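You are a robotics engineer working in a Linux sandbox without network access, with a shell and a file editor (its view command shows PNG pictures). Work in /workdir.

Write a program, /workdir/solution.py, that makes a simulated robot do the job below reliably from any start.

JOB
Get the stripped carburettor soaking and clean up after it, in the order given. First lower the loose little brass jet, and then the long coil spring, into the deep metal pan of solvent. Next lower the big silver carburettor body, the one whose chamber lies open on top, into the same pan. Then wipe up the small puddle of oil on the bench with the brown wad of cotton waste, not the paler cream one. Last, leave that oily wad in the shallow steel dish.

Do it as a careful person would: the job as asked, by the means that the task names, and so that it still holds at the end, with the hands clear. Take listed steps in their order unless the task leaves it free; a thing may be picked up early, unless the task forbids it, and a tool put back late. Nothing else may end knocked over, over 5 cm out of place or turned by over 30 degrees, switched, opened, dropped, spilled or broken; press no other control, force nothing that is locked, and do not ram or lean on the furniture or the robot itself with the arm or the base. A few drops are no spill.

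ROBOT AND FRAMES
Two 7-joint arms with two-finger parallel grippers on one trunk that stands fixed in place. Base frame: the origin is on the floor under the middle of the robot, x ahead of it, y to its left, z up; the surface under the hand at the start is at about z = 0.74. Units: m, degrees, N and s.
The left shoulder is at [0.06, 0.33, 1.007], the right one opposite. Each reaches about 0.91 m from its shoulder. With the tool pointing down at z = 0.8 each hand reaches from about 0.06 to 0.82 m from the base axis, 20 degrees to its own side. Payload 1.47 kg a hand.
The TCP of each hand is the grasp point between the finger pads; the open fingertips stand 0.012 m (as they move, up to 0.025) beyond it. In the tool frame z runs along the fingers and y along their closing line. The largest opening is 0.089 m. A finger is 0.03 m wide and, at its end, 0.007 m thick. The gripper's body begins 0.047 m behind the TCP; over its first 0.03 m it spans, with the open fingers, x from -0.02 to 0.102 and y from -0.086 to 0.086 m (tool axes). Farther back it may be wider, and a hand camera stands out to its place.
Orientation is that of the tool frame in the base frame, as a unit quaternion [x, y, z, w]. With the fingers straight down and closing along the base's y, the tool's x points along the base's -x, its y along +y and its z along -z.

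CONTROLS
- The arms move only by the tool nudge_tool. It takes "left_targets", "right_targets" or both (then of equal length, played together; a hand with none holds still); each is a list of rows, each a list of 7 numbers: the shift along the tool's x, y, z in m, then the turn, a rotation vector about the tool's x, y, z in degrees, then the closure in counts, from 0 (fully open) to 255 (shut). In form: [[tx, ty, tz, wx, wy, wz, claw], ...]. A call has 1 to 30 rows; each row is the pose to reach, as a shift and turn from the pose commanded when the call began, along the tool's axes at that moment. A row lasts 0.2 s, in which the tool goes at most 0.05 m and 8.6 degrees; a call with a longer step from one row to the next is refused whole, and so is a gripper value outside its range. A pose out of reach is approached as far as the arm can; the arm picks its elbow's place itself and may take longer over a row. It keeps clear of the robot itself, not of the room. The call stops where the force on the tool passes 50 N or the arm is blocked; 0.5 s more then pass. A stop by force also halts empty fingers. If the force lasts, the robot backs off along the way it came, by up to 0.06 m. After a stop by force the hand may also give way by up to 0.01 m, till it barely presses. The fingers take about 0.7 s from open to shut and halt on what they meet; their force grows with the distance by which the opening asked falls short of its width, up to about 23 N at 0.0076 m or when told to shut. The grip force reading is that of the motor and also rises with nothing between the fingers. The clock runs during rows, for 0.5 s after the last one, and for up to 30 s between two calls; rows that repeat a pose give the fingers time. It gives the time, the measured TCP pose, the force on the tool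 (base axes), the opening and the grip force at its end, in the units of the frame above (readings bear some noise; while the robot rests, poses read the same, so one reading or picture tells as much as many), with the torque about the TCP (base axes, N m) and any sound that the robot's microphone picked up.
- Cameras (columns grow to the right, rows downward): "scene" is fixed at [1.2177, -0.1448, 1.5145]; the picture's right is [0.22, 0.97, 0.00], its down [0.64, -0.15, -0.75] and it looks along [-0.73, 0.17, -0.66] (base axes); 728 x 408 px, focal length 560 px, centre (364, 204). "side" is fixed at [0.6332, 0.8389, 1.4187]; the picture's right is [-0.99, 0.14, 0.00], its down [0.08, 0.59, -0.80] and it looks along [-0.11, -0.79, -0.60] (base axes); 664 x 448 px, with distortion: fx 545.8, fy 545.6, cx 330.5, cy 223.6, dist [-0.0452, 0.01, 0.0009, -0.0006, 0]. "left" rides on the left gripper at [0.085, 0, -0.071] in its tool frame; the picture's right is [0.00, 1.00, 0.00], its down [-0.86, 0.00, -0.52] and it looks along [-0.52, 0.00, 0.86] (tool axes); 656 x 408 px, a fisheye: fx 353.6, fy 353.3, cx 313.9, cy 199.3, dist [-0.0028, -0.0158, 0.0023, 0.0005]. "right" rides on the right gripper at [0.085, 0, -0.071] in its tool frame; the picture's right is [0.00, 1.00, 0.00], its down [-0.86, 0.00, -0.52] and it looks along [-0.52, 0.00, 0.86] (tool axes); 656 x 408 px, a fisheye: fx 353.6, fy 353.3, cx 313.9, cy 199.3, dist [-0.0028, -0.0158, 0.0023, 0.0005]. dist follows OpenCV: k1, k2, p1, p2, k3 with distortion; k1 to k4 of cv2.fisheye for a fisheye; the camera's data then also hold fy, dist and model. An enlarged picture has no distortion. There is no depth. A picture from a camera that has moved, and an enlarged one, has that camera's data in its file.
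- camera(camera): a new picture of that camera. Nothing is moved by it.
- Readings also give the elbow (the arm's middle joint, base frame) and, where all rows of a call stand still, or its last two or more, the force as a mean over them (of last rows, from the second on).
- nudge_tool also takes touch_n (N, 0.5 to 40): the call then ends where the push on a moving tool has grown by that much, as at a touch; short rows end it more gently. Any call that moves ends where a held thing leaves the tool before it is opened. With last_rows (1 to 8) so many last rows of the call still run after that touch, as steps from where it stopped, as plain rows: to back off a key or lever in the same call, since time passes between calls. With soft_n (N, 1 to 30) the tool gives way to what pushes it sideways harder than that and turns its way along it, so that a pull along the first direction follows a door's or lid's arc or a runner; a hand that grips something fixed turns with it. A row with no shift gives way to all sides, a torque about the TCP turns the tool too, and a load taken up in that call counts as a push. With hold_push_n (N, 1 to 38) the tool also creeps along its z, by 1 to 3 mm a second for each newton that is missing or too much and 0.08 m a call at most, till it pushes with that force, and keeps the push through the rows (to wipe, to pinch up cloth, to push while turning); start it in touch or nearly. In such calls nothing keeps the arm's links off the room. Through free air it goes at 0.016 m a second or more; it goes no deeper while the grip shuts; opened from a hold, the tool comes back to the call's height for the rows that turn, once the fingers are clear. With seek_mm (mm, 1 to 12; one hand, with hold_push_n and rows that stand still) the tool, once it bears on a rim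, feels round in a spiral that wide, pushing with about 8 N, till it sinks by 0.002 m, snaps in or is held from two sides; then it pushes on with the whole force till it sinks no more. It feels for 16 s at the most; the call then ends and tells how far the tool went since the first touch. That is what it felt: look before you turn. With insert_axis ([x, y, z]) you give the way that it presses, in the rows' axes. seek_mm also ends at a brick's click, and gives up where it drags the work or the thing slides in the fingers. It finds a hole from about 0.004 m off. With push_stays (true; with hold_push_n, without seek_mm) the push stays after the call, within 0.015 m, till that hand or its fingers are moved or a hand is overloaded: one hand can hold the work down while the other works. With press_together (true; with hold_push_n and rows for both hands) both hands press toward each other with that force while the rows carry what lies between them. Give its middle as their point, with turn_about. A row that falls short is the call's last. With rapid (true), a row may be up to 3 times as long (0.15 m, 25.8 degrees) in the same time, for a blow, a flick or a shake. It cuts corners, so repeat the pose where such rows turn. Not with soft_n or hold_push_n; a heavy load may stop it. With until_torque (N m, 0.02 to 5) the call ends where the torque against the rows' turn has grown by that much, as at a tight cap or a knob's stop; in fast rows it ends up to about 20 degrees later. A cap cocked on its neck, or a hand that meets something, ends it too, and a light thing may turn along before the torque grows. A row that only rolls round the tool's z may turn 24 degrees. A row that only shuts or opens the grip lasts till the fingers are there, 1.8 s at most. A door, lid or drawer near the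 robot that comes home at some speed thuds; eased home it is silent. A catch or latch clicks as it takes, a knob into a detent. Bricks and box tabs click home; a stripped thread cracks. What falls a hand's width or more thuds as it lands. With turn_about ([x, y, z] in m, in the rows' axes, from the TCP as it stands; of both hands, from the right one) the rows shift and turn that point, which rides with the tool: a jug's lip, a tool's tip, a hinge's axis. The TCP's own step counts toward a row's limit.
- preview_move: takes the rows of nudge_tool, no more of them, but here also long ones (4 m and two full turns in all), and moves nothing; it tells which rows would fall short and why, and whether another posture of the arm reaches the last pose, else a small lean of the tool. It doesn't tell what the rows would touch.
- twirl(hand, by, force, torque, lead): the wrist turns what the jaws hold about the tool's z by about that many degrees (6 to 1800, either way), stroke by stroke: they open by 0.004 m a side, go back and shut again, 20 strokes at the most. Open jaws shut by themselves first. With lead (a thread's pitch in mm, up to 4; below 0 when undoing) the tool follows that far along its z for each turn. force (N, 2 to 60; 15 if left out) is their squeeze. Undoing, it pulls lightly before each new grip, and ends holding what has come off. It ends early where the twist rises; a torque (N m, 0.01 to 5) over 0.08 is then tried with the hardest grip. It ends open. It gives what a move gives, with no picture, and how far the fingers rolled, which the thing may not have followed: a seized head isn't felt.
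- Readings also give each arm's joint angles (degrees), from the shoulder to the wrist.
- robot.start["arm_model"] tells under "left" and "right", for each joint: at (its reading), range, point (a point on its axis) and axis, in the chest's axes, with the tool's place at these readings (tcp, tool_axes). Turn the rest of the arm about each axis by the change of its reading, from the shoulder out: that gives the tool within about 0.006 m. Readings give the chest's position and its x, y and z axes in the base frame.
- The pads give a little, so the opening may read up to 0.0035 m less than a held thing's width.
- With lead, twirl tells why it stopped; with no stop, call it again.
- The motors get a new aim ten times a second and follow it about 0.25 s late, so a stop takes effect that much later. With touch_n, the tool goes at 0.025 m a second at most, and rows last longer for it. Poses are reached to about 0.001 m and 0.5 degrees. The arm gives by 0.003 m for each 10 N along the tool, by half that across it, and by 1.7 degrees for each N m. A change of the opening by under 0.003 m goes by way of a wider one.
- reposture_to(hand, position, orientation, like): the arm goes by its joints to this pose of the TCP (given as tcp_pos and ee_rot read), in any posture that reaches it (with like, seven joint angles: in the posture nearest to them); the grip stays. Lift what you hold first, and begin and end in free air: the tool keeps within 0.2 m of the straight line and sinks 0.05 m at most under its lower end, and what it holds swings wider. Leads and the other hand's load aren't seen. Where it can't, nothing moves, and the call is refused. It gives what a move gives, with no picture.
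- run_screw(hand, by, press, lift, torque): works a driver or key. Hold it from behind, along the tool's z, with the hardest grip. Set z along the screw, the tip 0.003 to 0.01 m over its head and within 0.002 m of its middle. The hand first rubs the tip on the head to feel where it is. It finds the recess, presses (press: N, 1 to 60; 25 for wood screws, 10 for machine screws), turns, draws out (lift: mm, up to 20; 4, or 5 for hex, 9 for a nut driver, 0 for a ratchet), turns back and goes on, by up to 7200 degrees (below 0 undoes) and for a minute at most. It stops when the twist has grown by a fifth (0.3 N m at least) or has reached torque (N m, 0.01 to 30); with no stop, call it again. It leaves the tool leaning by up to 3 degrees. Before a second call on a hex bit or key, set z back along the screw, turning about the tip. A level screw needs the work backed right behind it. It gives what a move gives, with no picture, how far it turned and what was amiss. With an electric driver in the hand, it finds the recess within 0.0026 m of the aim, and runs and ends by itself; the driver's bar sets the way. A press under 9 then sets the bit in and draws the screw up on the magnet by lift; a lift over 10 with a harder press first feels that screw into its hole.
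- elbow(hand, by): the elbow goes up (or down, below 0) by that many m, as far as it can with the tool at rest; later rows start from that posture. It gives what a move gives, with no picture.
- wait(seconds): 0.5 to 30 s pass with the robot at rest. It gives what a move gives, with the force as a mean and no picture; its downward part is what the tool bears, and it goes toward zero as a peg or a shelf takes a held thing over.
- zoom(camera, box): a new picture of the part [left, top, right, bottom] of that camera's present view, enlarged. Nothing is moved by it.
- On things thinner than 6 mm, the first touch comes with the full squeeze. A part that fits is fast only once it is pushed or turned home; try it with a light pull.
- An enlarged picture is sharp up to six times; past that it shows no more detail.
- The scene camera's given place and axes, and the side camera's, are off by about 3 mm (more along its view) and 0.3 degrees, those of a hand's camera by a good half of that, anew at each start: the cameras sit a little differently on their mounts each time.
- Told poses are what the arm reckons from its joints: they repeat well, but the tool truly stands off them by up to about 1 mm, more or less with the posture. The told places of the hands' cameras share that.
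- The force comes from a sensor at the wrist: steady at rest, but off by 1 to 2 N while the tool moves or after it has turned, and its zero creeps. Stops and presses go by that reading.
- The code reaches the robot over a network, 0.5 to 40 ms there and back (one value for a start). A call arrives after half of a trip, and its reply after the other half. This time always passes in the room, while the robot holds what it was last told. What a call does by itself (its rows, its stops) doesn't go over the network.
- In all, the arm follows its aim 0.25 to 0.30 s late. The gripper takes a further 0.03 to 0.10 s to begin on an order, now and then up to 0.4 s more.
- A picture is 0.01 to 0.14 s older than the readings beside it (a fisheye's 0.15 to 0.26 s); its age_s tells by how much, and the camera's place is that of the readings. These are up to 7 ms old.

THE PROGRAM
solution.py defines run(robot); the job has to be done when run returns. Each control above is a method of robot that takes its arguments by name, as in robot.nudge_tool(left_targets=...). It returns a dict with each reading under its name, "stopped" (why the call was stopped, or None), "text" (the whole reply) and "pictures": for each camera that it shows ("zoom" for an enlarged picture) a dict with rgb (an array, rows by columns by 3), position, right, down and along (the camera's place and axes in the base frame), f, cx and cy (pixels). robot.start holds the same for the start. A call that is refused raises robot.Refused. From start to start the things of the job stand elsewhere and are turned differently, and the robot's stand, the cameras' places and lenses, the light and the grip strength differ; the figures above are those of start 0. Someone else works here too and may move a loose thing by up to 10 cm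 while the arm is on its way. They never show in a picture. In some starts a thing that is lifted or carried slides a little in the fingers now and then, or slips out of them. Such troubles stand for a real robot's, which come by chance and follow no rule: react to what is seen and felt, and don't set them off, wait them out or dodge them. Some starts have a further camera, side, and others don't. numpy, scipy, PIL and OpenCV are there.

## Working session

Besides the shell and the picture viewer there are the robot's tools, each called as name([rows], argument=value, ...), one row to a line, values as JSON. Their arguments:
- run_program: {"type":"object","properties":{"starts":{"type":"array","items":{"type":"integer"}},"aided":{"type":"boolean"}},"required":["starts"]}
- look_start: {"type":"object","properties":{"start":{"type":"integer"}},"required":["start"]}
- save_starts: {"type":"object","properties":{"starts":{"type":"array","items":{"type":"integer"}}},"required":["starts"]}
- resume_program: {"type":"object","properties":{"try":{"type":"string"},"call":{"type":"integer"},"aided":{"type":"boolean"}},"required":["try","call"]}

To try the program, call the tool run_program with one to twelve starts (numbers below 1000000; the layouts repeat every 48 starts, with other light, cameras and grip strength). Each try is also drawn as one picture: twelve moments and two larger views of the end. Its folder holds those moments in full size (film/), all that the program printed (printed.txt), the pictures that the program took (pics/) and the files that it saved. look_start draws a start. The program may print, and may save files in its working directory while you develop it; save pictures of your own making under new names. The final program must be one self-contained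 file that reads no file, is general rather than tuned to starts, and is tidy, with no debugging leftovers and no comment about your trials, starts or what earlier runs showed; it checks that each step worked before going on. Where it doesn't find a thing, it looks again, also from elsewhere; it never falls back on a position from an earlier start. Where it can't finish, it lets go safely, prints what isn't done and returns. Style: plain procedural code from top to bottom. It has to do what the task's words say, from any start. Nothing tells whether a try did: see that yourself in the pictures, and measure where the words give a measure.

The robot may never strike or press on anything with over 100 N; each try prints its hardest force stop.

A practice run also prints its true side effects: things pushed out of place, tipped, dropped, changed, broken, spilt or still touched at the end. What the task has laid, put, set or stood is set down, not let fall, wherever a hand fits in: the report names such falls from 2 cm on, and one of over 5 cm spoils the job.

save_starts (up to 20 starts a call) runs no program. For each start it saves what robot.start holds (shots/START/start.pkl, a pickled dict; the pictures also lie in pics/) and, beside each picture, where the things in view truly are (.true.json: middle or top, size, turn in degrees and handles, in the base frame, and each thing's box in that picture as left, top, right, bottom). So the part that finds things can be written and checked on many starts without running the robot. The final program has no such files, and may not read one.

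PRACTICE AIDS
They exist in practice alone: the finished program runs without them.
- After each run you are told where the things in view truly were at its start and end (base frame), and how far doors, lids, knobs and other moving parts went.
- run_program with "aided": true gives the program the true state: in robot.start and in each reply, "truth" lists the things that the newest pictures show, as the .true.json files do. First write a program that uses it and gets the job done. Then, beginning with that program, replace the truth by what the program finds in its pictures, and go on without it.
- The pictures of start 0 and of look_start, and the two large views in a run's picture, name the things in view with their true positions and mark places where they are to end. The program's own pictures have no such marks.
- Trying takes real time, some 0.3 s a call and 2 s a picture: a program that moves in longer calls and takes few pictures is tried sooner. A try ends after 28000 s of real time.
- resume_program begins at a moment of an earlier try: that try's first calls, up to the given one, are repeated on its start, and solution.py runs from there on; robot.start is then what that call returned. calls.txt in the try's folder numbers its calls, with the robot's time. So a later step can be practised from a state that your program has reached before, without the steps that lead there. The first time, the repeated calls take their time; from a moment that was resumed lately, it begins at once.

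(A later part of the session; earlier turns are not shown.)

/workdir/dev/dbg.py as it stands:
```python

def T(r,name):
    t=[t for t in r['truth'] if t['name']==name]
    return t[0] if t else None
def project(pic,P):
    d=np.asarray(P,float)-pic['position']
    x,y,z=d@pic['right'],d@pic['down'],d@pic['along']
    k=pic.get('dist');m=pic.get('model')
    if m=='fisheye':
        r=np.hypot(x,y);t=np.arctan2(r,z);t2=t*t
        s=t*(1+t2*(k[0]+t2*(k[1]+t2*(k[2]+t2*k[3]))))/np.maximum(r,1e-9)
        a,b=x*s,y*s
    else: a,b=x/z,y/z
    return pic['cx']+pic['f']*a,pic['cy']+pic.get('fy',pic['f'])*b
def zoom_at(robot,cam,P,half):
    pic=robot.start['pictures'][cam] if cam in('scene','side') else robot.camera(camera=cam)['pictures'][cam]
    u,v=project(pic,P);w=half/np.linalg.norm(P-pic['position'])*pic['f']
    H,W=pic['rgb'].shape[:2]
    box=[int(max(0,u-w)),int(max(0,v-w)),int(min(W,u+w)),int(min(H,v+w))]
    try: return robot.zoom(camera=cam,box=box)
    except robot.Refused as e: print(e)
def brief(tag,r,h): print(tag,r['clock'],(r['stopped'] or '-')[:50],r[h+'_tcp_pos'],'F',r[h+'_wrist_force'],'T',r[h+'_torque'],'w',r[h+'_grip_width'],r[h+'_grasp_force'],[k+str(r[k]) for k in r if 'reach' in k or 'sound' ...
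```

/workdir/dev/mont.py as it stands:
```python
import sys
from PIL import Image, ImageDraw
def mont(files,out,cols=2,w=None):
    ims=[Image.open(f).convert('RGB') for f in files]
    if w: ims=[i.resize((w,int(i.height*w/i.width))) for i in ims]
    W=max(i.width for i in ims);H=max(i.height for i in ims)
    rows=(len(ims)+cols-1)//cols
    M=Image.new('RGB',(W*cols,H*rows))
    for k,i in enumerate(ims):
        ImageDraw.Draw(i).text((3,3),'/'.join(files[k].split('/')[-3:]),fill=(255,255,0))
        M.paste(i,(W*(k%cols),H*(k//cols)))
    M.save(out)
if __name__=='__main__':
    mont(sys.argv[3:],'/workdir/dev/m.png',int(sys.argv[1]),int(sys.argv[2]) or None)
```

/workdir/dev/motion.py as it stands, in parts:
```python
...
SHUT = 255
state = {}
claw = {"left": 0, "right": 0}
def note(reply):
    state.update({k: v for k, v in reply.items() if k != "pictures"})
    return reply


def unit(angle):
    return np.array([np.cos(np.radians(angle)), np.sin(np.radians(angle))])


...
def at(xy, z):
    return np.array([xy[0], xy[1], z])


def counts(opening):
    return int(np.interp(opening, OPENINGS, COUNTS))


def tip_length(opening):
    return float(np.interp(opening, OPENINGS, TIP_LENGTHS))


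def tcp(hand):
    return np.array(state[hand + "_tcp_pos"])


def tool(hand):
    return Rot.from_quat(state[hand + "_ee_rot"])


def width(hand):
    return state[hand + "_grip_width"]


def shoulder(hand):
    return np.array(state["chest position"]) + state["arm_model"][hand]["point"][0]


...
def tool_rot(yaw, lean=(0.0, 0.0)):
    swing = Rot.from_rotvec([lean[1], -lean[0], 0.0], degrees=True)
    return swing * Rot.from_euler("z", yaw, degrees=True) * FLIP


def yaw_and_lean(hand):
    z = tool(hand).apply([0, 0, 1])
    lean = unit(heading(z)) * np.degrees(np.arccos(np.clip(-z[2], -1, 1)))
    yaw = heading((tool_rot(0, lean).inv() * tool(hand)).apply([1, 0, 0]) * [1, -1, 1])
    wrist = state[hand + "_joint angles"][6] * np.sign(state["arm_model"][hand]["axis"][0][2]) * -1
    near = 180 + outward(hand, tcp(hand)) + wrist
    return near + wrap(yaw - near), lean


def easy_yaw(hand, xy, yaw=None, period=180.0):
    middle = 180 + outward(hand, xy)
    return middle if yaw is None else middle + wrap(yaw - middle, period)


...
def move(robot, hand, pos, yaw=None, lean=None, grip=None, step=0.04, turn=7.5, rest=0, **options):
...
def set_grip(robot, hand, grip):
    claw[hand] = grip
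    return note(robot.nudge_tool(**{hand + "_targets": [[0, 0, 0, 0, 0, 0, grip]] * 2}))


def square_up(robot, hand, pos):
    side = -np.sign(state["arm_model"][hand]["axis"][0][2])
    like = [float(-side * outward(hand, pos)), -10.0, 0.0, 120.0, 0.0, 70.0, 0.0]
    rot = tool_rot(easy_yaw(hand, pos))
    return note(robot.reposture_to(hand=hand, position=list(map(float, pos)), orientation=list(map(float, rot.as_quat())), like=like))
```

View /workdir/runs/008_start2/film.png

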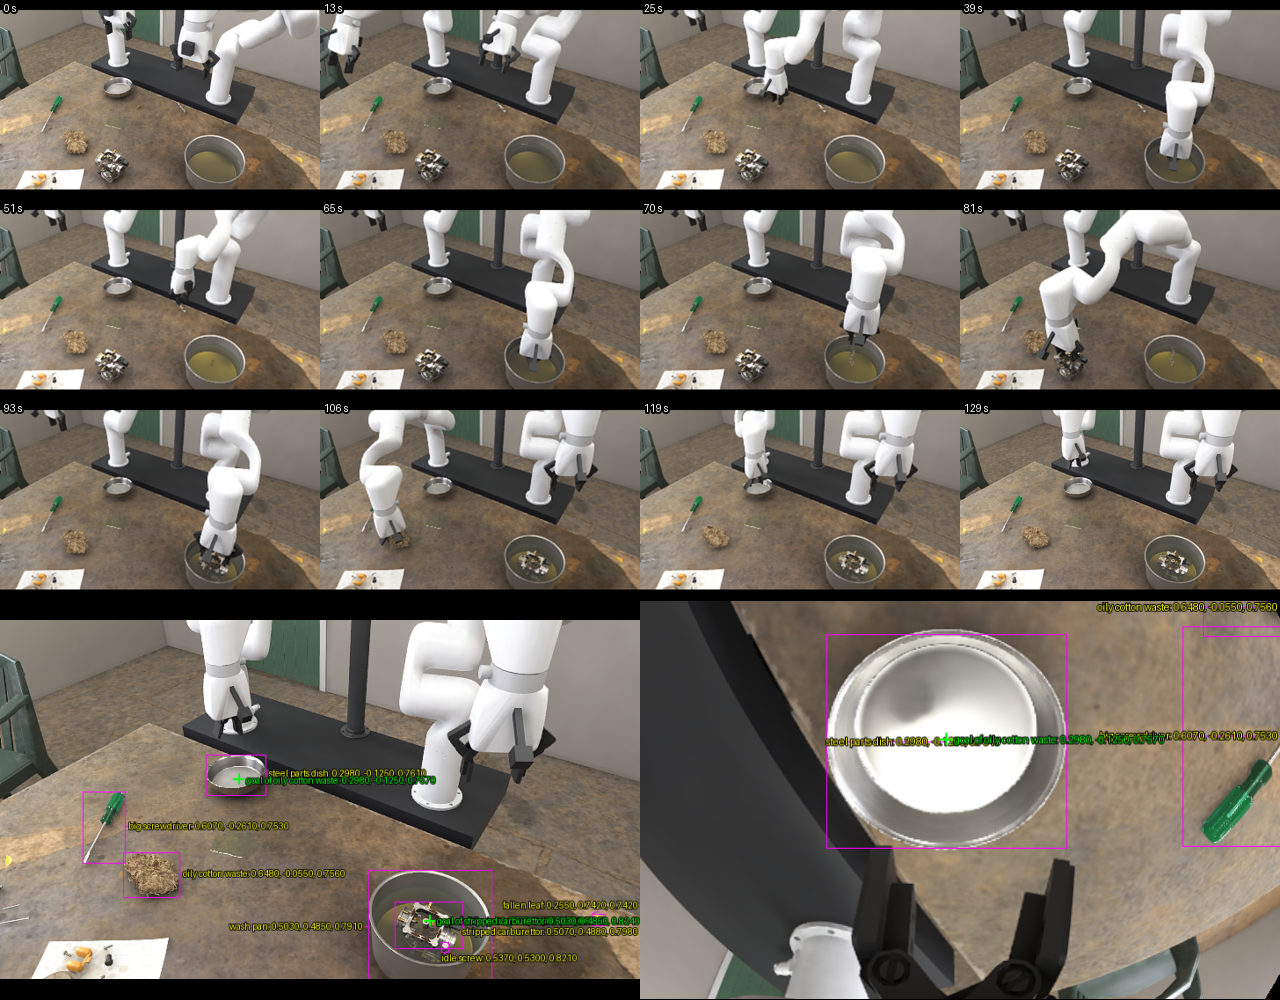

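```bash
cd /workdir; ls runs/008_start2/pics/*right.png | tr '\n' ' ' | sed 's/runs.008_start2.pics.//g'; sed -n 76,85p runs/008_start2/calls.txt;  R=($(ls runs/008_start2/pics/*right.png)); L=($(ls runs/008_start5/pics/*left.png)); n=${#L[@]};  python3 dev/mont.py 3 520 ${R[@]:3:4} runs/008_start2/film/*106* ${L[@]:n-7:4} 2>&1 | tail -1; ls runs/008_start2/film
```

```text
000_right.png 005_right.png 010_right.png 096_right.png 098_right.png 102_right.png 104_right.png 106_right.png 110_right.png 112_right.png 114_right.png 116_right.png 117_right.png 121_right.png 76 93.1 s nudge_tool
77 94.6 s nudge_tool
78 96.2 s nudge_tool
79 100.4 s nudge_tool
80 100.4 s camera
81 102.1 s nudge_tool
82 102.2 s camera
83 105.0 s nudge_tool
84 106.0 s nudge_tool
85 106.0 s camera
00_0s.png
01_13s.png
02_25s.png
03_39s.png
04_51s.png
05_65s.png
06_70s.png
07_81s.png
08_93s.png
09_106s.png
10_119s.png
11_129s.png
```

```bash
cd /workdir; P=runs/008_start2/pics; L=($(ls runs/008_start5/pics/*left.png)); n=${#L[@]}; echo ${L[@]:n-6:5};  python3 dev/mont.py 3 500 $P/098_right.png $P/102_right.png $P/104_right.png ${L[@]:n-6:3}
```

```text
runs/008_start5/pics/068_left.png runs/008_start5/pics/071_left.png runs/008_start5/pics/077_left.png runs/008_start5/pics/079_left.png runs/008_start5/pics/081_left.png
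```

View /workdir/dev/m.png

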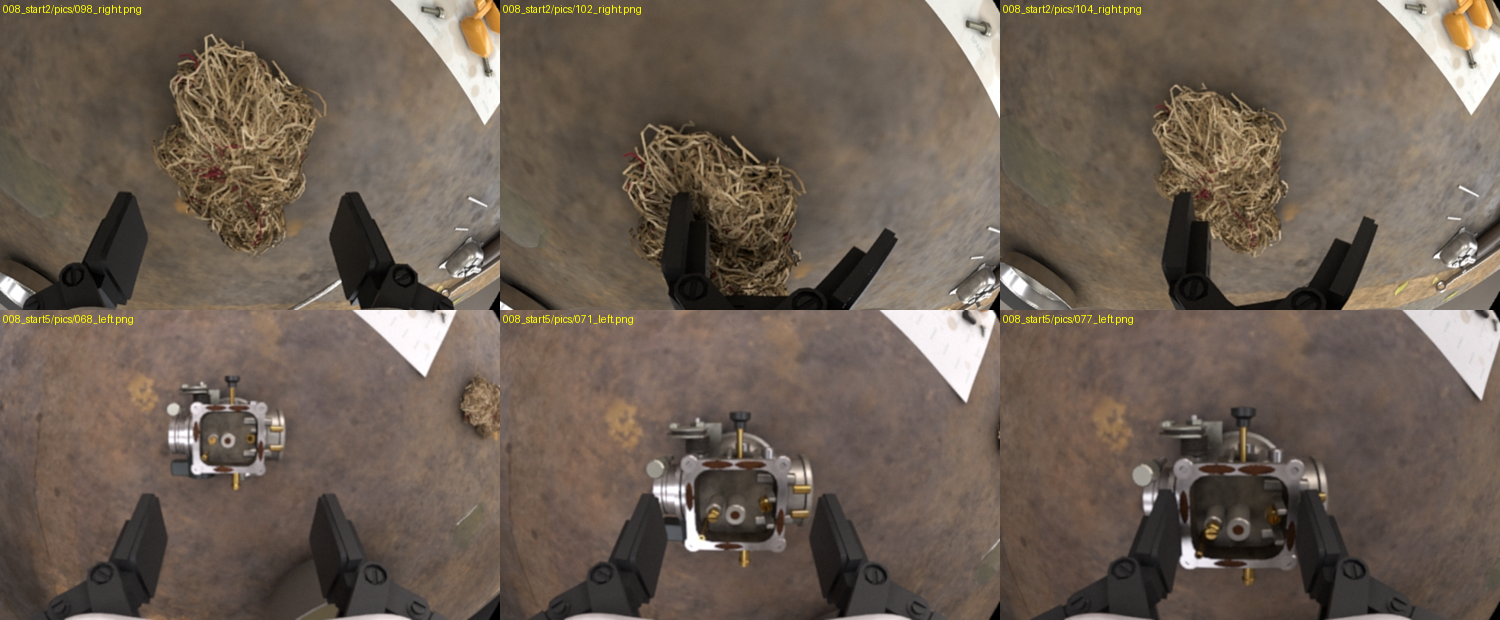

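```bash
cd /workdir; grep -n "" runs/008_start5/calls.txt | sed -n 62,72p; cat dev/motion.py dev/dbg.py > solution.py; cat >> solution.py <<'E'
def run(robot):
    st=note(robot.start)
    print(list(st))
    h='left';claw[h]=SHUT
    p=tcp(h)
    for k in range(1,13):
        r=move(robot,h,p+[-0.0027*k,0,0.01*k],step=0.005)
        t=T(robot.camera(camera=h),'stripped carburettor')
        print(k,r['stopped'],np.round(tool(h).inv().apply(np.array(t['centre'])-tcp(h)),3),t['tilt'],width(h),state['left_joint angles'],state['left_wrist_force'])
        if width(h)<0.03:break
E
sed -i 's/^def shoulder(hand):/def shoulder(hand):\n    if "arm_model" not in state: return np.array([0.06, 0.33 if hand == "left" else -0.33, 1.007])/; s/np.sign(state\["arm_model"\]\[hand\]\["axis"\]\[0\]\[2\])/(-1 if hand == "left" else 1)/' solution.py
```

```text
62:62 77.0 s nudge_tool
63:63 78.2 s nudge_tool
64:64 78.2 s camera
65:65 79.6 s nudge_tool
66:66 79.7 s camera
67:67 82.1 s nudge_tool
68:68 82.2 s camera
69:69 83.7 s wait
70:70 84.5 s nudge_tool
71:71 84.6 s camera
72:72 84.6 s camera
```

resume_program(try="runs/008_start5", call=66, aided=true)

```text
start 5: the program ran to its end; ended at 89 s after 14 calls; force stops 0; side effects: none; picture: runs/009_start5/film.png
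truly, at the start (base frame, m): main jet middle [0.446, -0.06, 0.743], turned -90.0 degrees; wash pan middle [0.575, 0.2, 0.791], turned -145.0 degrees; slide spring middle [0.38, 0.239, 0.748], turned 76.0 degrees; stripped carburettor middle [0.849, 0.247, 0.785], turned 70.0 degrees; oily cotton waste middle [0.767, -0.134, 0.756]; steel parts dish middle [0.482, -0.398, 0.761], turned 152.0 degrees; big screwdriver middle [0.706, -0.361, 0.753], turned 33.0 degrees
truly, at the end (base frame, m): main jet middle [0.539, 0.21, 0.747], turned -104.0 degrees; wash pan middle [0.571, 0.2, 0.791], turned -145.0 degrees; slide spring middle [0.544, 0.203, 0.807], turned 172.0 degrees; stripped carburettor middle [0.713, 0.227, 0.782], turned -175.0 degrees; oily cotton waste middle [0.767, -0.134, 0.756]; steel parts dish middle [0.482, -0.398, 0.761], turned 152.0 degrees; choke knob middle [0.716, 0.223, 0.828], slid to -0.0 (shut 0.0, open 0.013); throttle lever middle [0.686, 0.226, 0.813], turned to -0.0 degrees (shut 0.0, open 75.0); pilot jet middle [0.708, 0.189, 0.784], turned -175.0 degrees; idle screw middle [0.676, 0.192, 0.805], turned to 180.4 degrees (shut 0.0, open 540.0); pebble middle [1.094, 0.133, 0.741], turned 61.0 degrees; bowl screw middle [0.954, -0.021, 0.743], turned -19.0 degrees; bowl screw middle [0.959, -0.045, 0.743], turned -69.0 degrees; plunger nut middle [0.928, -0.064, 0.746], turned -125.0 degrees; printed wrapper middle [0.992, -0.037, 0.74], its own corners [[0.838, -0.011, 0.746], [0.961, -0.191, 0.74], [1.146, -0.063, 0.744], [1.023, 0.116, 0.747]], 100% lying open; throttle slide middle [1.072, 0.012, 0.758], turned -108.0 degrees
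truly, parts that move: idle screw turns from 0 (shut) to 540 (open) degrees: 180 at the start, 180 to 180.5 on the way, 180.4 at the end; choke knob slides from 0 (shut) to 13 (open) mm: 0 at the start, 0 to 0 on the way, -0 at the end; throttle lever turns from 0 (shut) to 75 (open) degrees: -0 at the start, -0 to -0 on the way, -0 at the end
['stopped', 'text', 'clock', 'left_tcp_pos', 'left_ee_rot', 'left_wrist_force', 'left_torque', 'left_grip_width', 'left_grasp_force', 'left_joint angles', 'left_elbow', 'right_tcp_pos', 'right_ee_rot', 'right_wrist_force', 'right_torque', 'right_grip_width', 'right_grasp_force', 'right_joint angles', 'right_elbow', 'chest position', 'chest axes', 'taken', 'truth', 'pictures', 'arm_model']
1 None [-0.014 -0.004  0.05 ] 0 0.0572 [1.1, 61.5, 9.1, 47.2, -3.3, 51.9, -14.4] [0.0, -0.1, -4.7]
2 None [-0.014 -0.004  0.05 ] 0 0.0572 [1.0, 59.8, 9.2, 48.4, -3.2, 52.4, -14.3] [0.0, 0.0, -4.7]
3 None [-0.014 -0.003  0.051] 0 0.0572 [0.9, 58.5, 9.2, 48.8, -3.1, 53.3, -14.3] [0.3, -0.1, -4.3]
4 None [-0.015 -0.003  0.05 ] 0 0.0572 [0.8, 56.8, 9.3, 50.8, -3.1, 53.1, -14.1] [0.3, -0.1, -4.6]
5 None [-0.014 -0.003  0.05 ] 0 0.0572 [0.7, 55.4, 9.3, 51.5, -3.0, 53.8, -14.0] [0.2, 0.2, -4.7]
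6 None [-0.134  0.061  0.083] 95 0.0467 [0.6, 53.8, 9.3, 52.6, -3.0, 54.1, -13.9] [-0.6, 0.0, -0.2]
7 stopped in row 2 (left hand): the held thing left the tool; the commanded pose is now the measured one [-0.141  0.054  0.089] 87 0.0 [0.7, 54.6, 9.4, 50.8, -2.8, 55.6, -14.0] [0.1, -0.1, 0.1]
```

```bash
cd /workdir; cat > dev/exp2.py <<'E'
def run(robot):
    st=note(robot.start)
    h='left';claw[h]=counts(0.072)
    move(robot,h,tcp(h)+[-0.02,0,0.05])
    t=T(robot.camera(camera=h),'stripped carburettor')
    c=np.array(t['centre']);cy=t['yaw'];c=c[:2]-0.0058*unit(cy)
    way,lean=-90,40
    L=unit(cy+way)*lean;yaw=easy_yaw(h,c,cy+way+180,360);R=tool_rot(yaw,L)
    xy=c+unit(cy+way)*(0.015*np.cos(np.radians(lean))-0.0005)
    def pos(z,w): return at(xy,z+0.015*np.sin(np.radians(lean)))-R.apply([0,0,tip_length(w)])
    move(robot,h,pos(0.85,0.066),yaw,L,grip=counts(0.066))
    move(robot,h,pos(0.82,0.066));move(robot,h,pos(0.80,0.066),step=0.002,touch_n=1.5)
    print('  low corner',round(0.80+tcp(h)[2]-pos(0.80,0.066)[2],4))
    move(robot,h,tcp(h)+[0,0,0.0005]-R.apply([0,0,0.002]))
    set_grip(robot,h,SHUT)
    p=tcp(h)
    for k in range(1,13):
        r=move(robot,h,p+[-0.0027*k,0,0.0125*k],step=0.005)
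        t=T(robot.camera(camera=h),'stripped carburettor')
        print(k,r['stopped'],np.round(np.array(t['centre'])-tcp(h),3),t['tilt'],width(h),state['left_wrist_force'])
        if width(h)<0.03:break
E
cat dev/motion.py dev/dbg.py dev/exp2.py > solution.py
```

```text
(no output)
```

resume_program(try="runs/008_start5", call=58, aided=true)

```text
start 5: the program ran to its end; ended at 91 s after 21 calls; force stops 0; side effects: none; picture: runs/010_start5/film.png
truly, at the start (base frame, m): main jet middle [0.446, -0.06, 0.743], turned -90.0 degrees; wash pan middle [0.575, 0.2, 0.791], turned -145.0 degrees; slide spring middle [0.38, 0.239, 0.748], turned 76.0 degrees; stripped carburettor middle [0.849, 0.247, 0.785], turned 70.0 degrees; oily cotton waste middle [0.767, -0.134, 0.756]; steel parts dish middle [0.482, -0.398, 0.761], turned 152.0 degrees; big screwdriver middle [0.706, -0.361, 0.753], turned 33.0 degrees
truly, at the end (base frame, m): main jet middle [0.542, 0.21, 0.747], turned -104.0 degrees; wash pan middle [0.575, 0.2, 0.791], turned -145.0 degrees; slide spring middle [0.545, 0.204, 0.805], turned 166.0 degrees; stripped carburettor middle [0.786, -0.016, 0.791], turned 92.0 degrees; oily cotton waste middle [0.767, -0.134, 0.756]; steel parts dish middle [0.482, -0.398, 0.761], turned 152.0 degrees; pilot jet middle [0.805, 0.017, 0.785], turned 92.0 degrees; idle screw middle [0.824, 0.003, 0.753], turned to 175.0 degrees (shut 0.0, open 540.0); choke knob middle [0.829, -0.032, 0.796], slid to 0.0 (shut 0.0, open 0.013); throttle lever middle [0.815, -0.03, 0.765], turned to -0.0 degrees (shut 0.0, open 75.0); bowl screw middle [0.954, -0.021, 0.743], turned -19.0 degrees; bowl screw middle [0.959, -0.045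, 0.743], turned -69.0 degrees; plunger nut middle [0.928, -0.064, 0.746], turned -125.0 degrees; printed wrapper middle [0.992, -0.037, 0.74], its own corners [[0.838, -0.011, 0.746], [0.961, -0.191, 0.74], [1.146, -0.063, 0.744], [1.023, 0.116, 0.747]], 100% lying open; throttle slide middle [1.072, 0.012, 0.758], turned -108.0 degrees; bowl screw middle [0.91, -0.089, 0.743], turned 72.0 degrees
truly, parts that move: idle screw turns from 0 (shut) to 540 (open) degrees: 180 at the start, 175 to 180 on the way, 175 at the end; choke knob slides from 0 (shut) to 13 (open) mm: 0 at the start, 0 to 0 on the way, 0 at the end; throttle lever turns from 0 (shut) to 75 (open) degrees: -0 at the start, -0 to -0 on the way, -0 at the end
  low corner 0.8085
1 None [ 0.005  0.002 -0.049] 0 0.0572 [-0.1, 0.0, -4.7]
2 None [ 0.005  0.002 -0.049] 0 0.0572 [0.2, -0.1, -4.6]
3 None [ 0.005  0.002 -0.049] 0 0.0572 [0.1, 0.1, -4.8]
4 None [ 0.006  0.002 -0.049] 0 0.0572 [-0.1, 0.1, -4.9]
5 None [ 0.005  0.002 -0.049] 0 0.0572 [0.1, 0.1, -4.7]
6 None [-0.001 -0.078 -0.115] 77 0.0575 [0.2, -0.3, 0.4]
7 stopped in row 2 (left hand): the held thing left the tool; the commanded pose is now the measured one [-0.039 -0.256 -0.127] 91 0.0 [0.2, 0.0, 0.2]
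```

```bash
cd /workdir; cat > dev/exp3.py <<'E'
def run(robot):
    st=note(robot.start)
    square_up(robot,'right',[0.35,-0.4,1.05]); square_up(robot,'left',[0.5,0.15,1.0])
    h='left'
    t=T(st,'stripped carburettor')
    c=np.array(t['centre']);cy=t['yaw'];c=c[:2]-0.0058*unit(cy)
    way,lean=-90,35
    L=unit(cy+way)*lean;yaw=easy_yaw(h,c,cy+way+180,360);R=tool_rot(yaw,L)
    xy=c+unit(cy+way)*(0.015*np.cos(np.radians(lean))-0.0005)
    def pos(z,w): return at(xy,z+0.015*np.sin(np.radians(lean)))-R.apply([0,0,tip_length(w)])
    move(robot,h,pos(0.92,0.066)-[0.03,0,0],yaw,L,grip=counts(0.066))
    move(robot,h,pos(0.85,0.066))
    move(robot,h,pos(0.82,0.066));move(robot,h,pos(0.80,0.066),step=0.002,touch_n=1.5)
    print('  low corner',round(0.80+tcp(h)[2]-pos(0.80,0.066)[2],4))
    move(robot,h,tcp(h)+[0,0,0.0005]-R.apply([0,0,0.002]))
    set_grip(robot,h,SHUT)
    p=tcp(h)
    for k in range(1,13):
        r=move(robot,h,p+[-0.0027*k,0,0.0125*k],step=0.005)
        t=T(robot.camera(camera=h),'stripped carburettor')
        print(k,r['stopped'],np.round(np.array(t['centre'])-tcp(h),3),t['tilt'],width(h),state['left_grasp_force'])
        if width(h)<0.03:return
    move(robot,h,p,step=0.01);set_grip(robot,h,counts(0.07));move(robot,h,p+[0,0,.05])
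E
cat dev/motion.py dev/dbg.py dev/exp3.py > solution.py
```

```text
(no output)
```

run_program(starts=[2,6,18], aided=true)

```text
start 2: the program ran to its end; ended at 36 s after 35 calls; force stops 0; side effects: none; picture: runs/011_start2/film.png
truly, at the start (base frame, m): main jet middle [0.346, 0.04, 0.743], turned -90.0 degrees; wash pan middle [0.503, 0.485, 0.791], turned -163.0 degrees; slide spring middle [0.236, 0.216, 0.748], turned 60.0 degrees; stripped carburettor middle [0.69, 0.181, 0.785], turned 93.0 degrees; oily cotton waste middle [0.667, -0.034, 0.756]; steel parts dish middle [0.298, -0.125, 0.761], turned -52.0 degrees; pilot jet middle [0.689, 0.188, 0.823], turned 93.0 degrees; idle screw middle [0.712, 0.22, 0.819], turned to 180.0 degrees (shut 0.0, open 540.0); throttle lever middle [0.722, 0.208, 0.787], turned to -0.0 degrees (shut 0.0, open 75.0)
truly, at the end (base frame, m): main jet middle [0.346, 0.04, 0.743], turned -90.0 degrees; wash pan middle [0.503, 0.485, 0.791], turned -163.0 degrees; slide spring middle [0.236, 0.216, 0.748], turned 60.0 degrees; stripped carburettor middle [0.69, 0.179, 0.785], turned 92.0 degrees; oily cotton waste middle [0.667, -0.034, 0.756]; steel parts dish middle [0.298, -0.125, 0.761], turned -52.0 degrees; pilot jet middle [0.69, 0.187, 0.823], turned 92.0 degrees; idle screw middle [0.713, 0.218, 0.819], turned to 180.0 degrees (shut 0.0, open 540.0); choke knob middle [0.736, 0.175, 0.793], slid to 0.0002 (shut 0.0, open 0.013); throttle lever middle [0.722, 0.206, 0.787], turned to -0.0 degrees (shut 0.0, open 75.0); bowl screw middle [0.855, 0.079, 0.743], turned -19.0 degrees; plunger nut middle [0.828, 0.036, 0.746], turned -125.0 degrees; bowl screw middle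 [0.81, 0.011, 0.743], turned 72.0 degrees; bowl screw middle [0.859, 0.055, 0.743], turned -69.0 degrees; printed wrapper middle [0.892, 0.063, 0.74], its own corners [[0.738, 0.089, 0.746], [0.861, -0.091, 0.74], [1.046, 0.037, 0.744], [0.923, 0.216, 0.747]], 100% lying open; twin float middle [0.854, -0.001, 0.749], turned -67.0 degrees
truly, parts that move: idle screw turns from 0 (shut) to 540 (open) degrees: 180 at the start, 180 to 180 on the way, 180 at the end; throttle lever turns from 0 (shut) to 75 (open) degrees: -0 at the start, -0 to -0 on the way, -0 at the end; choke knob slides from 0 (shut) to 13 (open) mm: 0 at the start, 0 to 0.2 on the way, 0.2 at the end
  low corner 0.8095
1 None [ 0.     0.003 -0.052] 0 0.0567 27.8
2 None [ 0.001  0.003 -0.051] 0 0.0567 27.5
3 None [ 0.001  0.003 -0.052] 0 0.0567 27.8
4 None [ 0.001  0.003 -0.051] 0 0.0567 27.9
5 None [ 0.001  0.002 -0.052] 0 0.0567 28.2
6 None [ 0.001  0.003 -0.051] 0 0.0567 28.0
7 None [ 0.001  0.003 -0.052] 0 0.0567 27.7
8 None [ 0.001  0.003 -0.052] 0 0.0567 27.5
9 None [ 0.     0.003 -0.052] 0 0.0567 28.0
10 None [ 0.     0.003 -0.051] 0 0.0567 27.3
11 None [ 0.001  0.003 -0.052] 0 0.0567 28.0
12 None [ 0.001  0.003 -0.051] 0 0.0567 27.9

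start 6: the program ran to its end; ended at 21 s after 12 calls; force stops 0; side effects: none; picture: runs/011_start6/film.png
truly, at the start (base frame, m): main jet middle [0.396, 0.04, 0.743], turned -90.0 degrees; wash pan middle [0.581, 0.242, 0.791], turned 5.0 degrees; slide spring middle [0.286, 0.11, 0.748], turned -33.0 degrees; stripped carburettor middle [0.852, 0.294, 0.785], turned 88.0 degrees; oily cotton waste middle [0.717, -0.034, 0.756]; steel parts dish middle [0.344, -0.188, 0.761], turned -38.0 degrees
truly, at the end (base frame, m): main jet middle [0.396, 0.04, 0.743], turned -90.0 degrees; wash pan middle [0.581, 0.242, 0.791], turned 5.0 degrees; slide spring middle [0.286, 0.11, 0.748], turned -33.0 degrees; stripped carburettor middle [0.855, 0.283, 0.785], turned 92.0 degrees; oily cotton waste middle [0.717, -0.034, 0.756]; steel parts dish middle [0.344, -0.188, 0.761], turned -38.0 degrees; idle screw middle [0.878, 0.322, 0.819], turned to 180.0 degrees (shut 0.0, open 540.0); choke knob middle [0.901, 0.279, 0.793], slid to 0.0 (shut 0.0, open 0.013); throttle lever middle [0.887, 0.309, 0.787], turned to -0.0 degrees (shut 0.0, open 75.0); bowl screw middle [0.905, 0.079, 0.743], turned -19.0 degrees; bowl screw middle [0.909, 0.055, 0.743], turned -69.0 degrees; printed wrapper middle [0.942, 0.063, 0.74], its own corners [[0.788, 0.089, 0.746], [0.911, -0.091, 0.74], [1.096, 0.037, 0.744], [0.973, 0.216, 0.747]], 100% lying open; throttle slide middle [1.022, 0.112, 0.758], turned -108.0 degrees; plunger nut middle [0.878, 0.036, 0.746], turned -125.0 degrees; bowl screw middle [0.86, 0.011, 0.743], turned 72.0 degrees; cable bracket middle [1.005, 0.052, 0.746], turned 10.0 degrees
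truly, parts that move: idle screw turns from 0 (shut) to 540 (open) degrees: 180 at the start, 180 to 180 on the way, 180 at the end; choke knob slides from 0 (shut) to 13 (open) mm: 0 at the start, 0 to 0 on the way, 0 at the end; throttle lever turns from 0 (shut) to 75 (open) degrees: -0 at the start, -0 to -0 on the way, -0 at the end
  low corner 0.8117
1 None [ 0.     0.004 -0.052] 0 0.0572 27.7
2 stopped in row 3 (left hand): the held thing left the tool; the commanded pose is now the measured one [ 0.009 -0.005 -0.078] 0 0.0 22.7

start 18: the program ran to its end; ended at 36 s after 35 calls; force stops 0; side effects: none; picture: runs/011_start18/film.png
truly, at the start (base frame, m): main jet middle [0.346, -0.06, 0.743], turned -90.0 degrees; wash pan middle [0.562, 0.255, 0.791], turned 150.0 degrees; slide spring middle [0.212, 0.142, 0.748], turned -85.0 degrees; stripped carburettor middle [0.803, 0.172, 0.785], turned 94.0 degrees; oily cotton waste middle [0.667, -0.134, 0.756]; steel parts dish middle [0.34, -0.287, 0.761], turned -156.0 degrees; big screwdriver middle [0.606, -0.361, 0.753], turned 33.0 degrees
truly, at the end (base frame, m): main jet middle [0.346, -0.06, 0.743], turned -90.0 degrees; wash pan middle [0.562, 0.255, 0.791], turned 150.0 degrees; slide spring middle [0.212, 0.142, 0.748], turned -85.0 degrees; stripped carburettor middle [0.804, 0.171, 0.785], turned 94.0 degrees; oily cotton waste middle [0.667, -0.134, 0.756]; steel parts dish middle [0.34, -0.287, 0.761], turned -156.0 degrees; pilot jet middle [0.804, 0.178, 0.823], turned 94.0 degrees; idle screw middle [0.825, 0.21, 0.819], turned to 180.0 degrees (shut 0.0, open 540.0); choke knob middle [0.85, 0.168, 0.793], slid to 0.0 (shut 0.0, open 0.013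); throttle lever middle [0.835, 0.198, 0.787], turned to -0.0 degrees (shut 0.0, open 75.0); bowl screw middle [0.854, -0.021, 0.743], turned -19.0 degrees; bowl screw middle [0.859, -0.045, 0.743], turned -69.0 degrees; printed wrapper middle [0.892, -0.037, 0.74], its own corners [[0.738, -0.011, 0.746], [0.861, -0.191, 0.74], [1.046, -0.063, 0.744], [0.923, 0.116, 0.747]], 100% lying open; throttle slide middle [0.972, 0.012, 0.758], turned -108.0 degrees; plunger nut middle [0.828, -0.064, 0.746], turned -125.0 degrees; bowl screw middle [0.81, -0.089, 0.743], turned 72.0 degrees
truly, parts that move: idle screw turns from 0 (shut) to 540 (open) degrees: 180 at the start, 180 to 180 on the way, 180 at the end; throttle lever turns from 0 (shut) to 75 (open) degrees: -0 at the start, -0 to -0 on the way, -0 at the end; choke knob slides from 0 (shut) to 13 (open) mm: 0 at the start, 0 to 0 on the way, 0 at the end
  low corner 0.8131
1 None [ 0.001  0.004 -0.055] 0 0.0568 22.0
2 None [ 0.     0.005 -0.054] 0 0.0568 22.3
3 None [ 0.001  0.005 -0.055] 0 0.0568 21.9
4 None [ 0.001  0.005 -0.055] 0 0.0568 21.9
5 None [ 0.001  0.005 -0.055] 0 0.0568 22.0
6 None [ 0.     0.005 -0.055] 0 0.0568 21.4
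7 None [ 0.001  0.004 -0.055] 0 0.0568 21.6
8 None [ 0.001  0.005 -0.054] 0 0.0568 22.2
9 None [ 0.     0.005 -0.055] 0 0.0568 22.4
10 None [ 0.001  0.005 -0.055] 0 0.0568 21.9
11 None [ 0.001  0.005 -0.055] 0 0.0568 21.9
12 None [ 0.001  0.005 -0.055] 0 0.0568 21.2
```

```bash
cd /workdir; cat dev/motion.py dev/dbg.py > solution.py; cat >> solution.py <<'E'
import time
def run(robot):
    st=note(robot.start)
    h='left';claw[h]=SHUT
    p=tcp(h)
    move(robot,h,p+[-0.012,0,0.046],step=0.005)
    for k in range(1,30):
        r=move(robot,h,p+[-0.012,0,0.046+0.001*k])
        print(k,r['clock'],r['stopped'],width(h),state['left_grasp_force'],state['left_wrist_force'])
        if state['left_wrist_force'][2]>-3.5 or abs(width(h)-0.0572)>0.0002 or state['left_grasp_force']<20:break
    print(r['text'])
    print(tcp(h))
    for k in range(14):
        r=robot.camera(camera=h);t=T(r,'stripped carburettor')
        print(r['pictures'][h]['age_s'],t and (t['centre'],t['tilt'],t['yaw']))
        time.sleep(0.02)
E
```

```text
(no output)
```

resume_program(try="runs/008_start5", call=66, aided=true)

```text
start 5: the program ran to its end; ended at 97 s after 30 calls; force stops 0; side effects: none; picture: runs/012_start5/film.png
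truly, at the start (base frame, m): main jet middle [0.446, -0.06, 0.743], turned -90.0 degrees; wash pan middle [0.575, 0.2, 0.791], turned -145.0 degrees; slide spring middle [0.38, 0.239, 0.748], turned 76.0 degrees; stripped carburettor middle [0.849, 0.247, 0.785], turned 70.0 degrees; oily cotton waste middle [0.767, -0.134, 0.756]; steel parts dish middle [0.482, -0.398, 0.761], turned 152.0 degrees; big screwdriver middle [0.706, -0.361, 0.753], turned 33.0 degrees
truly, at the end (base frame, m): wash pan middle [0.572, 0.199, 0.791], turned -146.0 degrees; slide spring middle [0.544, 0.202, 0.805], turned 166.0 degrees; stripped carburettor middle [0.716, 0.205, 0.788], turned 160.0 degrees; oily cotton waste middle [0.767, -0.134, 0.756]; steel parts dish middle [0.482, -0.398, 0.761], turned 152.0 degrees; choke knob middle [0.732, 0.185, 0.827], slid to -0.0 (shut 0.0, open 0.013); throttle lever middle [0.703, 0.204, 0.827], turned to -0.0 degrees (shut 0.0, open 75.0); idle screw middle [0.677, 0.18, 0.82], turned to 181.0 degrees (shut 0.0, open 540.0); pebble middle [1.094, 0.133, 0.741], turned 61.0 degrees; bowl screw middle [0.954, -0.021, 0.743], turned -19.0 degrees; bowl screw middle [0.959, -0.045, 0.743], turned -69.0 degrees; plunger nut middle [0.928, -0.064, 0.746], turned -125.0 degrees; printed wrapper middle [0.992, -0.037, 0.74], its own corners [[0.838, -0.011, 0.746], [0.961, -0.191, 0.74], [1.146, -0.063, 0.744], [1.023, 0.116, 0.747]], 100% lying open; throttle slide middle [1.072, 0.012, 0.758], turned -108.0 degrees; bowl screw middle [0.91, -0.089, 0.743], turned 72.0 degrees; twin float middle [0.954, -0.101, 0.749], turned -67.0 degrees
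truly, parts that move: idle screw turns from 0 (shut) to 540 (open) degrees: 180 at the start, 180 to 181 on the way, 181 at the end; choke knob slides from 0 (shut) to 13 (open) mm: -0 at the start, -0 to -0 on the way, -0 at the end; throttle lever turns from 0 (shut) to 75 (open) degrees: -0 at the start, -0 to -0 on the way, -0 at the end
1 83.1 None 0.0572 22.0 [0.0, -0.1, -4.8]
2 83.9 None 0.0572 22.0 [0.0, 0.0, -4.6]
3 84.8 None 0.0572 22.2 [0.0, -0.1, -4.7]
4 85.7 None 0.0572 21.4 [0.1, -0.1, -4.6]
5 86.6 None 0.0572 22.2 [0.2, 0.1, -4.5]
6 87.4 None 0.0572 21.7 [0.3, -0.2, -4.7]
7 88.2 None 0.0572 21.8 [0.2, -0.1, -4.7]
8 89.0 None 0.0572 22.5 [0.1, -0.1, -4.7]
9 89.8 None 0.0572 22.3 [-0.1, -0.1, -4.8]
10 90.6 None 0.0572 21.8 [0.0, 0.0, -4.7]
11 91.4 None 0.0572 21.6 [0.1, 0.0, -4.7]
12 92.2 None 0.0572 22.1 [0.1, -0.1, -4.7]
13 93.2 None 0.0572 22.0 [0.0, -0.1, -4.8]
14 94.1 None 0.0572 21.3 [0.1, 0.0, -4.6]
15 95.8 stopped in row 1 (left hand): the held thing left the tool; the commanded pose is now the measured one 0.0 16.3 [0.1, 0.0, 0.2]
clock: 95.8
left_tcp_pos: [0.8321, 0.2433, 0.9133]
left_ee_rot: [0.969, -0.172, 0.175, 0.03]
left_wrist_force: [0.1, 0.0, 0.2]
left_torque: [0.01, 0.02, 0.0]
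left_grip_width: 0.0
left_grasp_force: 16.3
left_joint angles: [0.8, 55.8, 9.3, 48.9, -3.0, 55.9, -14.1]
left_elbow: [0.331, 0.3179, 1.129]
right_tcp_pos: [0.3512, -0.4208, 1.0482]
right_ee_rot: [0.996, -0.085, 0.001, -0.001]
right_wrist_force: [0.7, 3.4, -1.8]
right_torque: [-0.49, 0.13, 0.01]
right_grip_width: 0.0888
right_grasp_force: 0.1
right_joint angles: [-14.8, -34.3, -2.0, 134.4, -1.0, 79.9, -6.5]
right_elbow: [-0.0581, -0.3009, 1.279]
left joints allow a turn about the tool's z of: [170.0, -200.0]
chest position: [0.0002, 0.0003, 1.0071]
chest axes: [[1.0, 0.0, 0.0], [0.0, 1.0, 0.0], [0.0, 0.0, 1.0]]
stopped in row 1 (left hand): the held thing left the tool; the commanded pose is now the measured one
[0.8321 0.2433 0.9133]
0.213 ([0.716, 0.205, 0.788], 96, 160.0)
0.216 ([0.716, 0.205, 0.788], 96, 160.0)
0.22 ([0.716, 0.205, 0.788], 96, 160.0)
0.2 ([0.716, 0.205, 0.788], 96, 160.0)
0.203 ([0.716, 0.205, 0.788], 96, 160.0)
0.207 ([0.716, 0.205, 0.788], 96, 160.0)
0.21 ([0.716, 0.205, 0.788], 96, 160.0)
0.213 ([0.716, 0.205, 0.788], 96, 160.0)
0.217 ([0.716, 0.205, 0.788], 96, 160.0)
0.22 ([0.716, 0.205, 0.788], 96, 160.0)
0.224 ([0.716, 0.205, 0.788], 96, 160.0)
0.194 ([0.716, 0.205, 0.788], 96, 160.0)
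0.197 ([0.716, 0.205, 0.788], 96, 160.0)
0.201 ([0.716, 0.205, 0.788], 96, 160.0)
```

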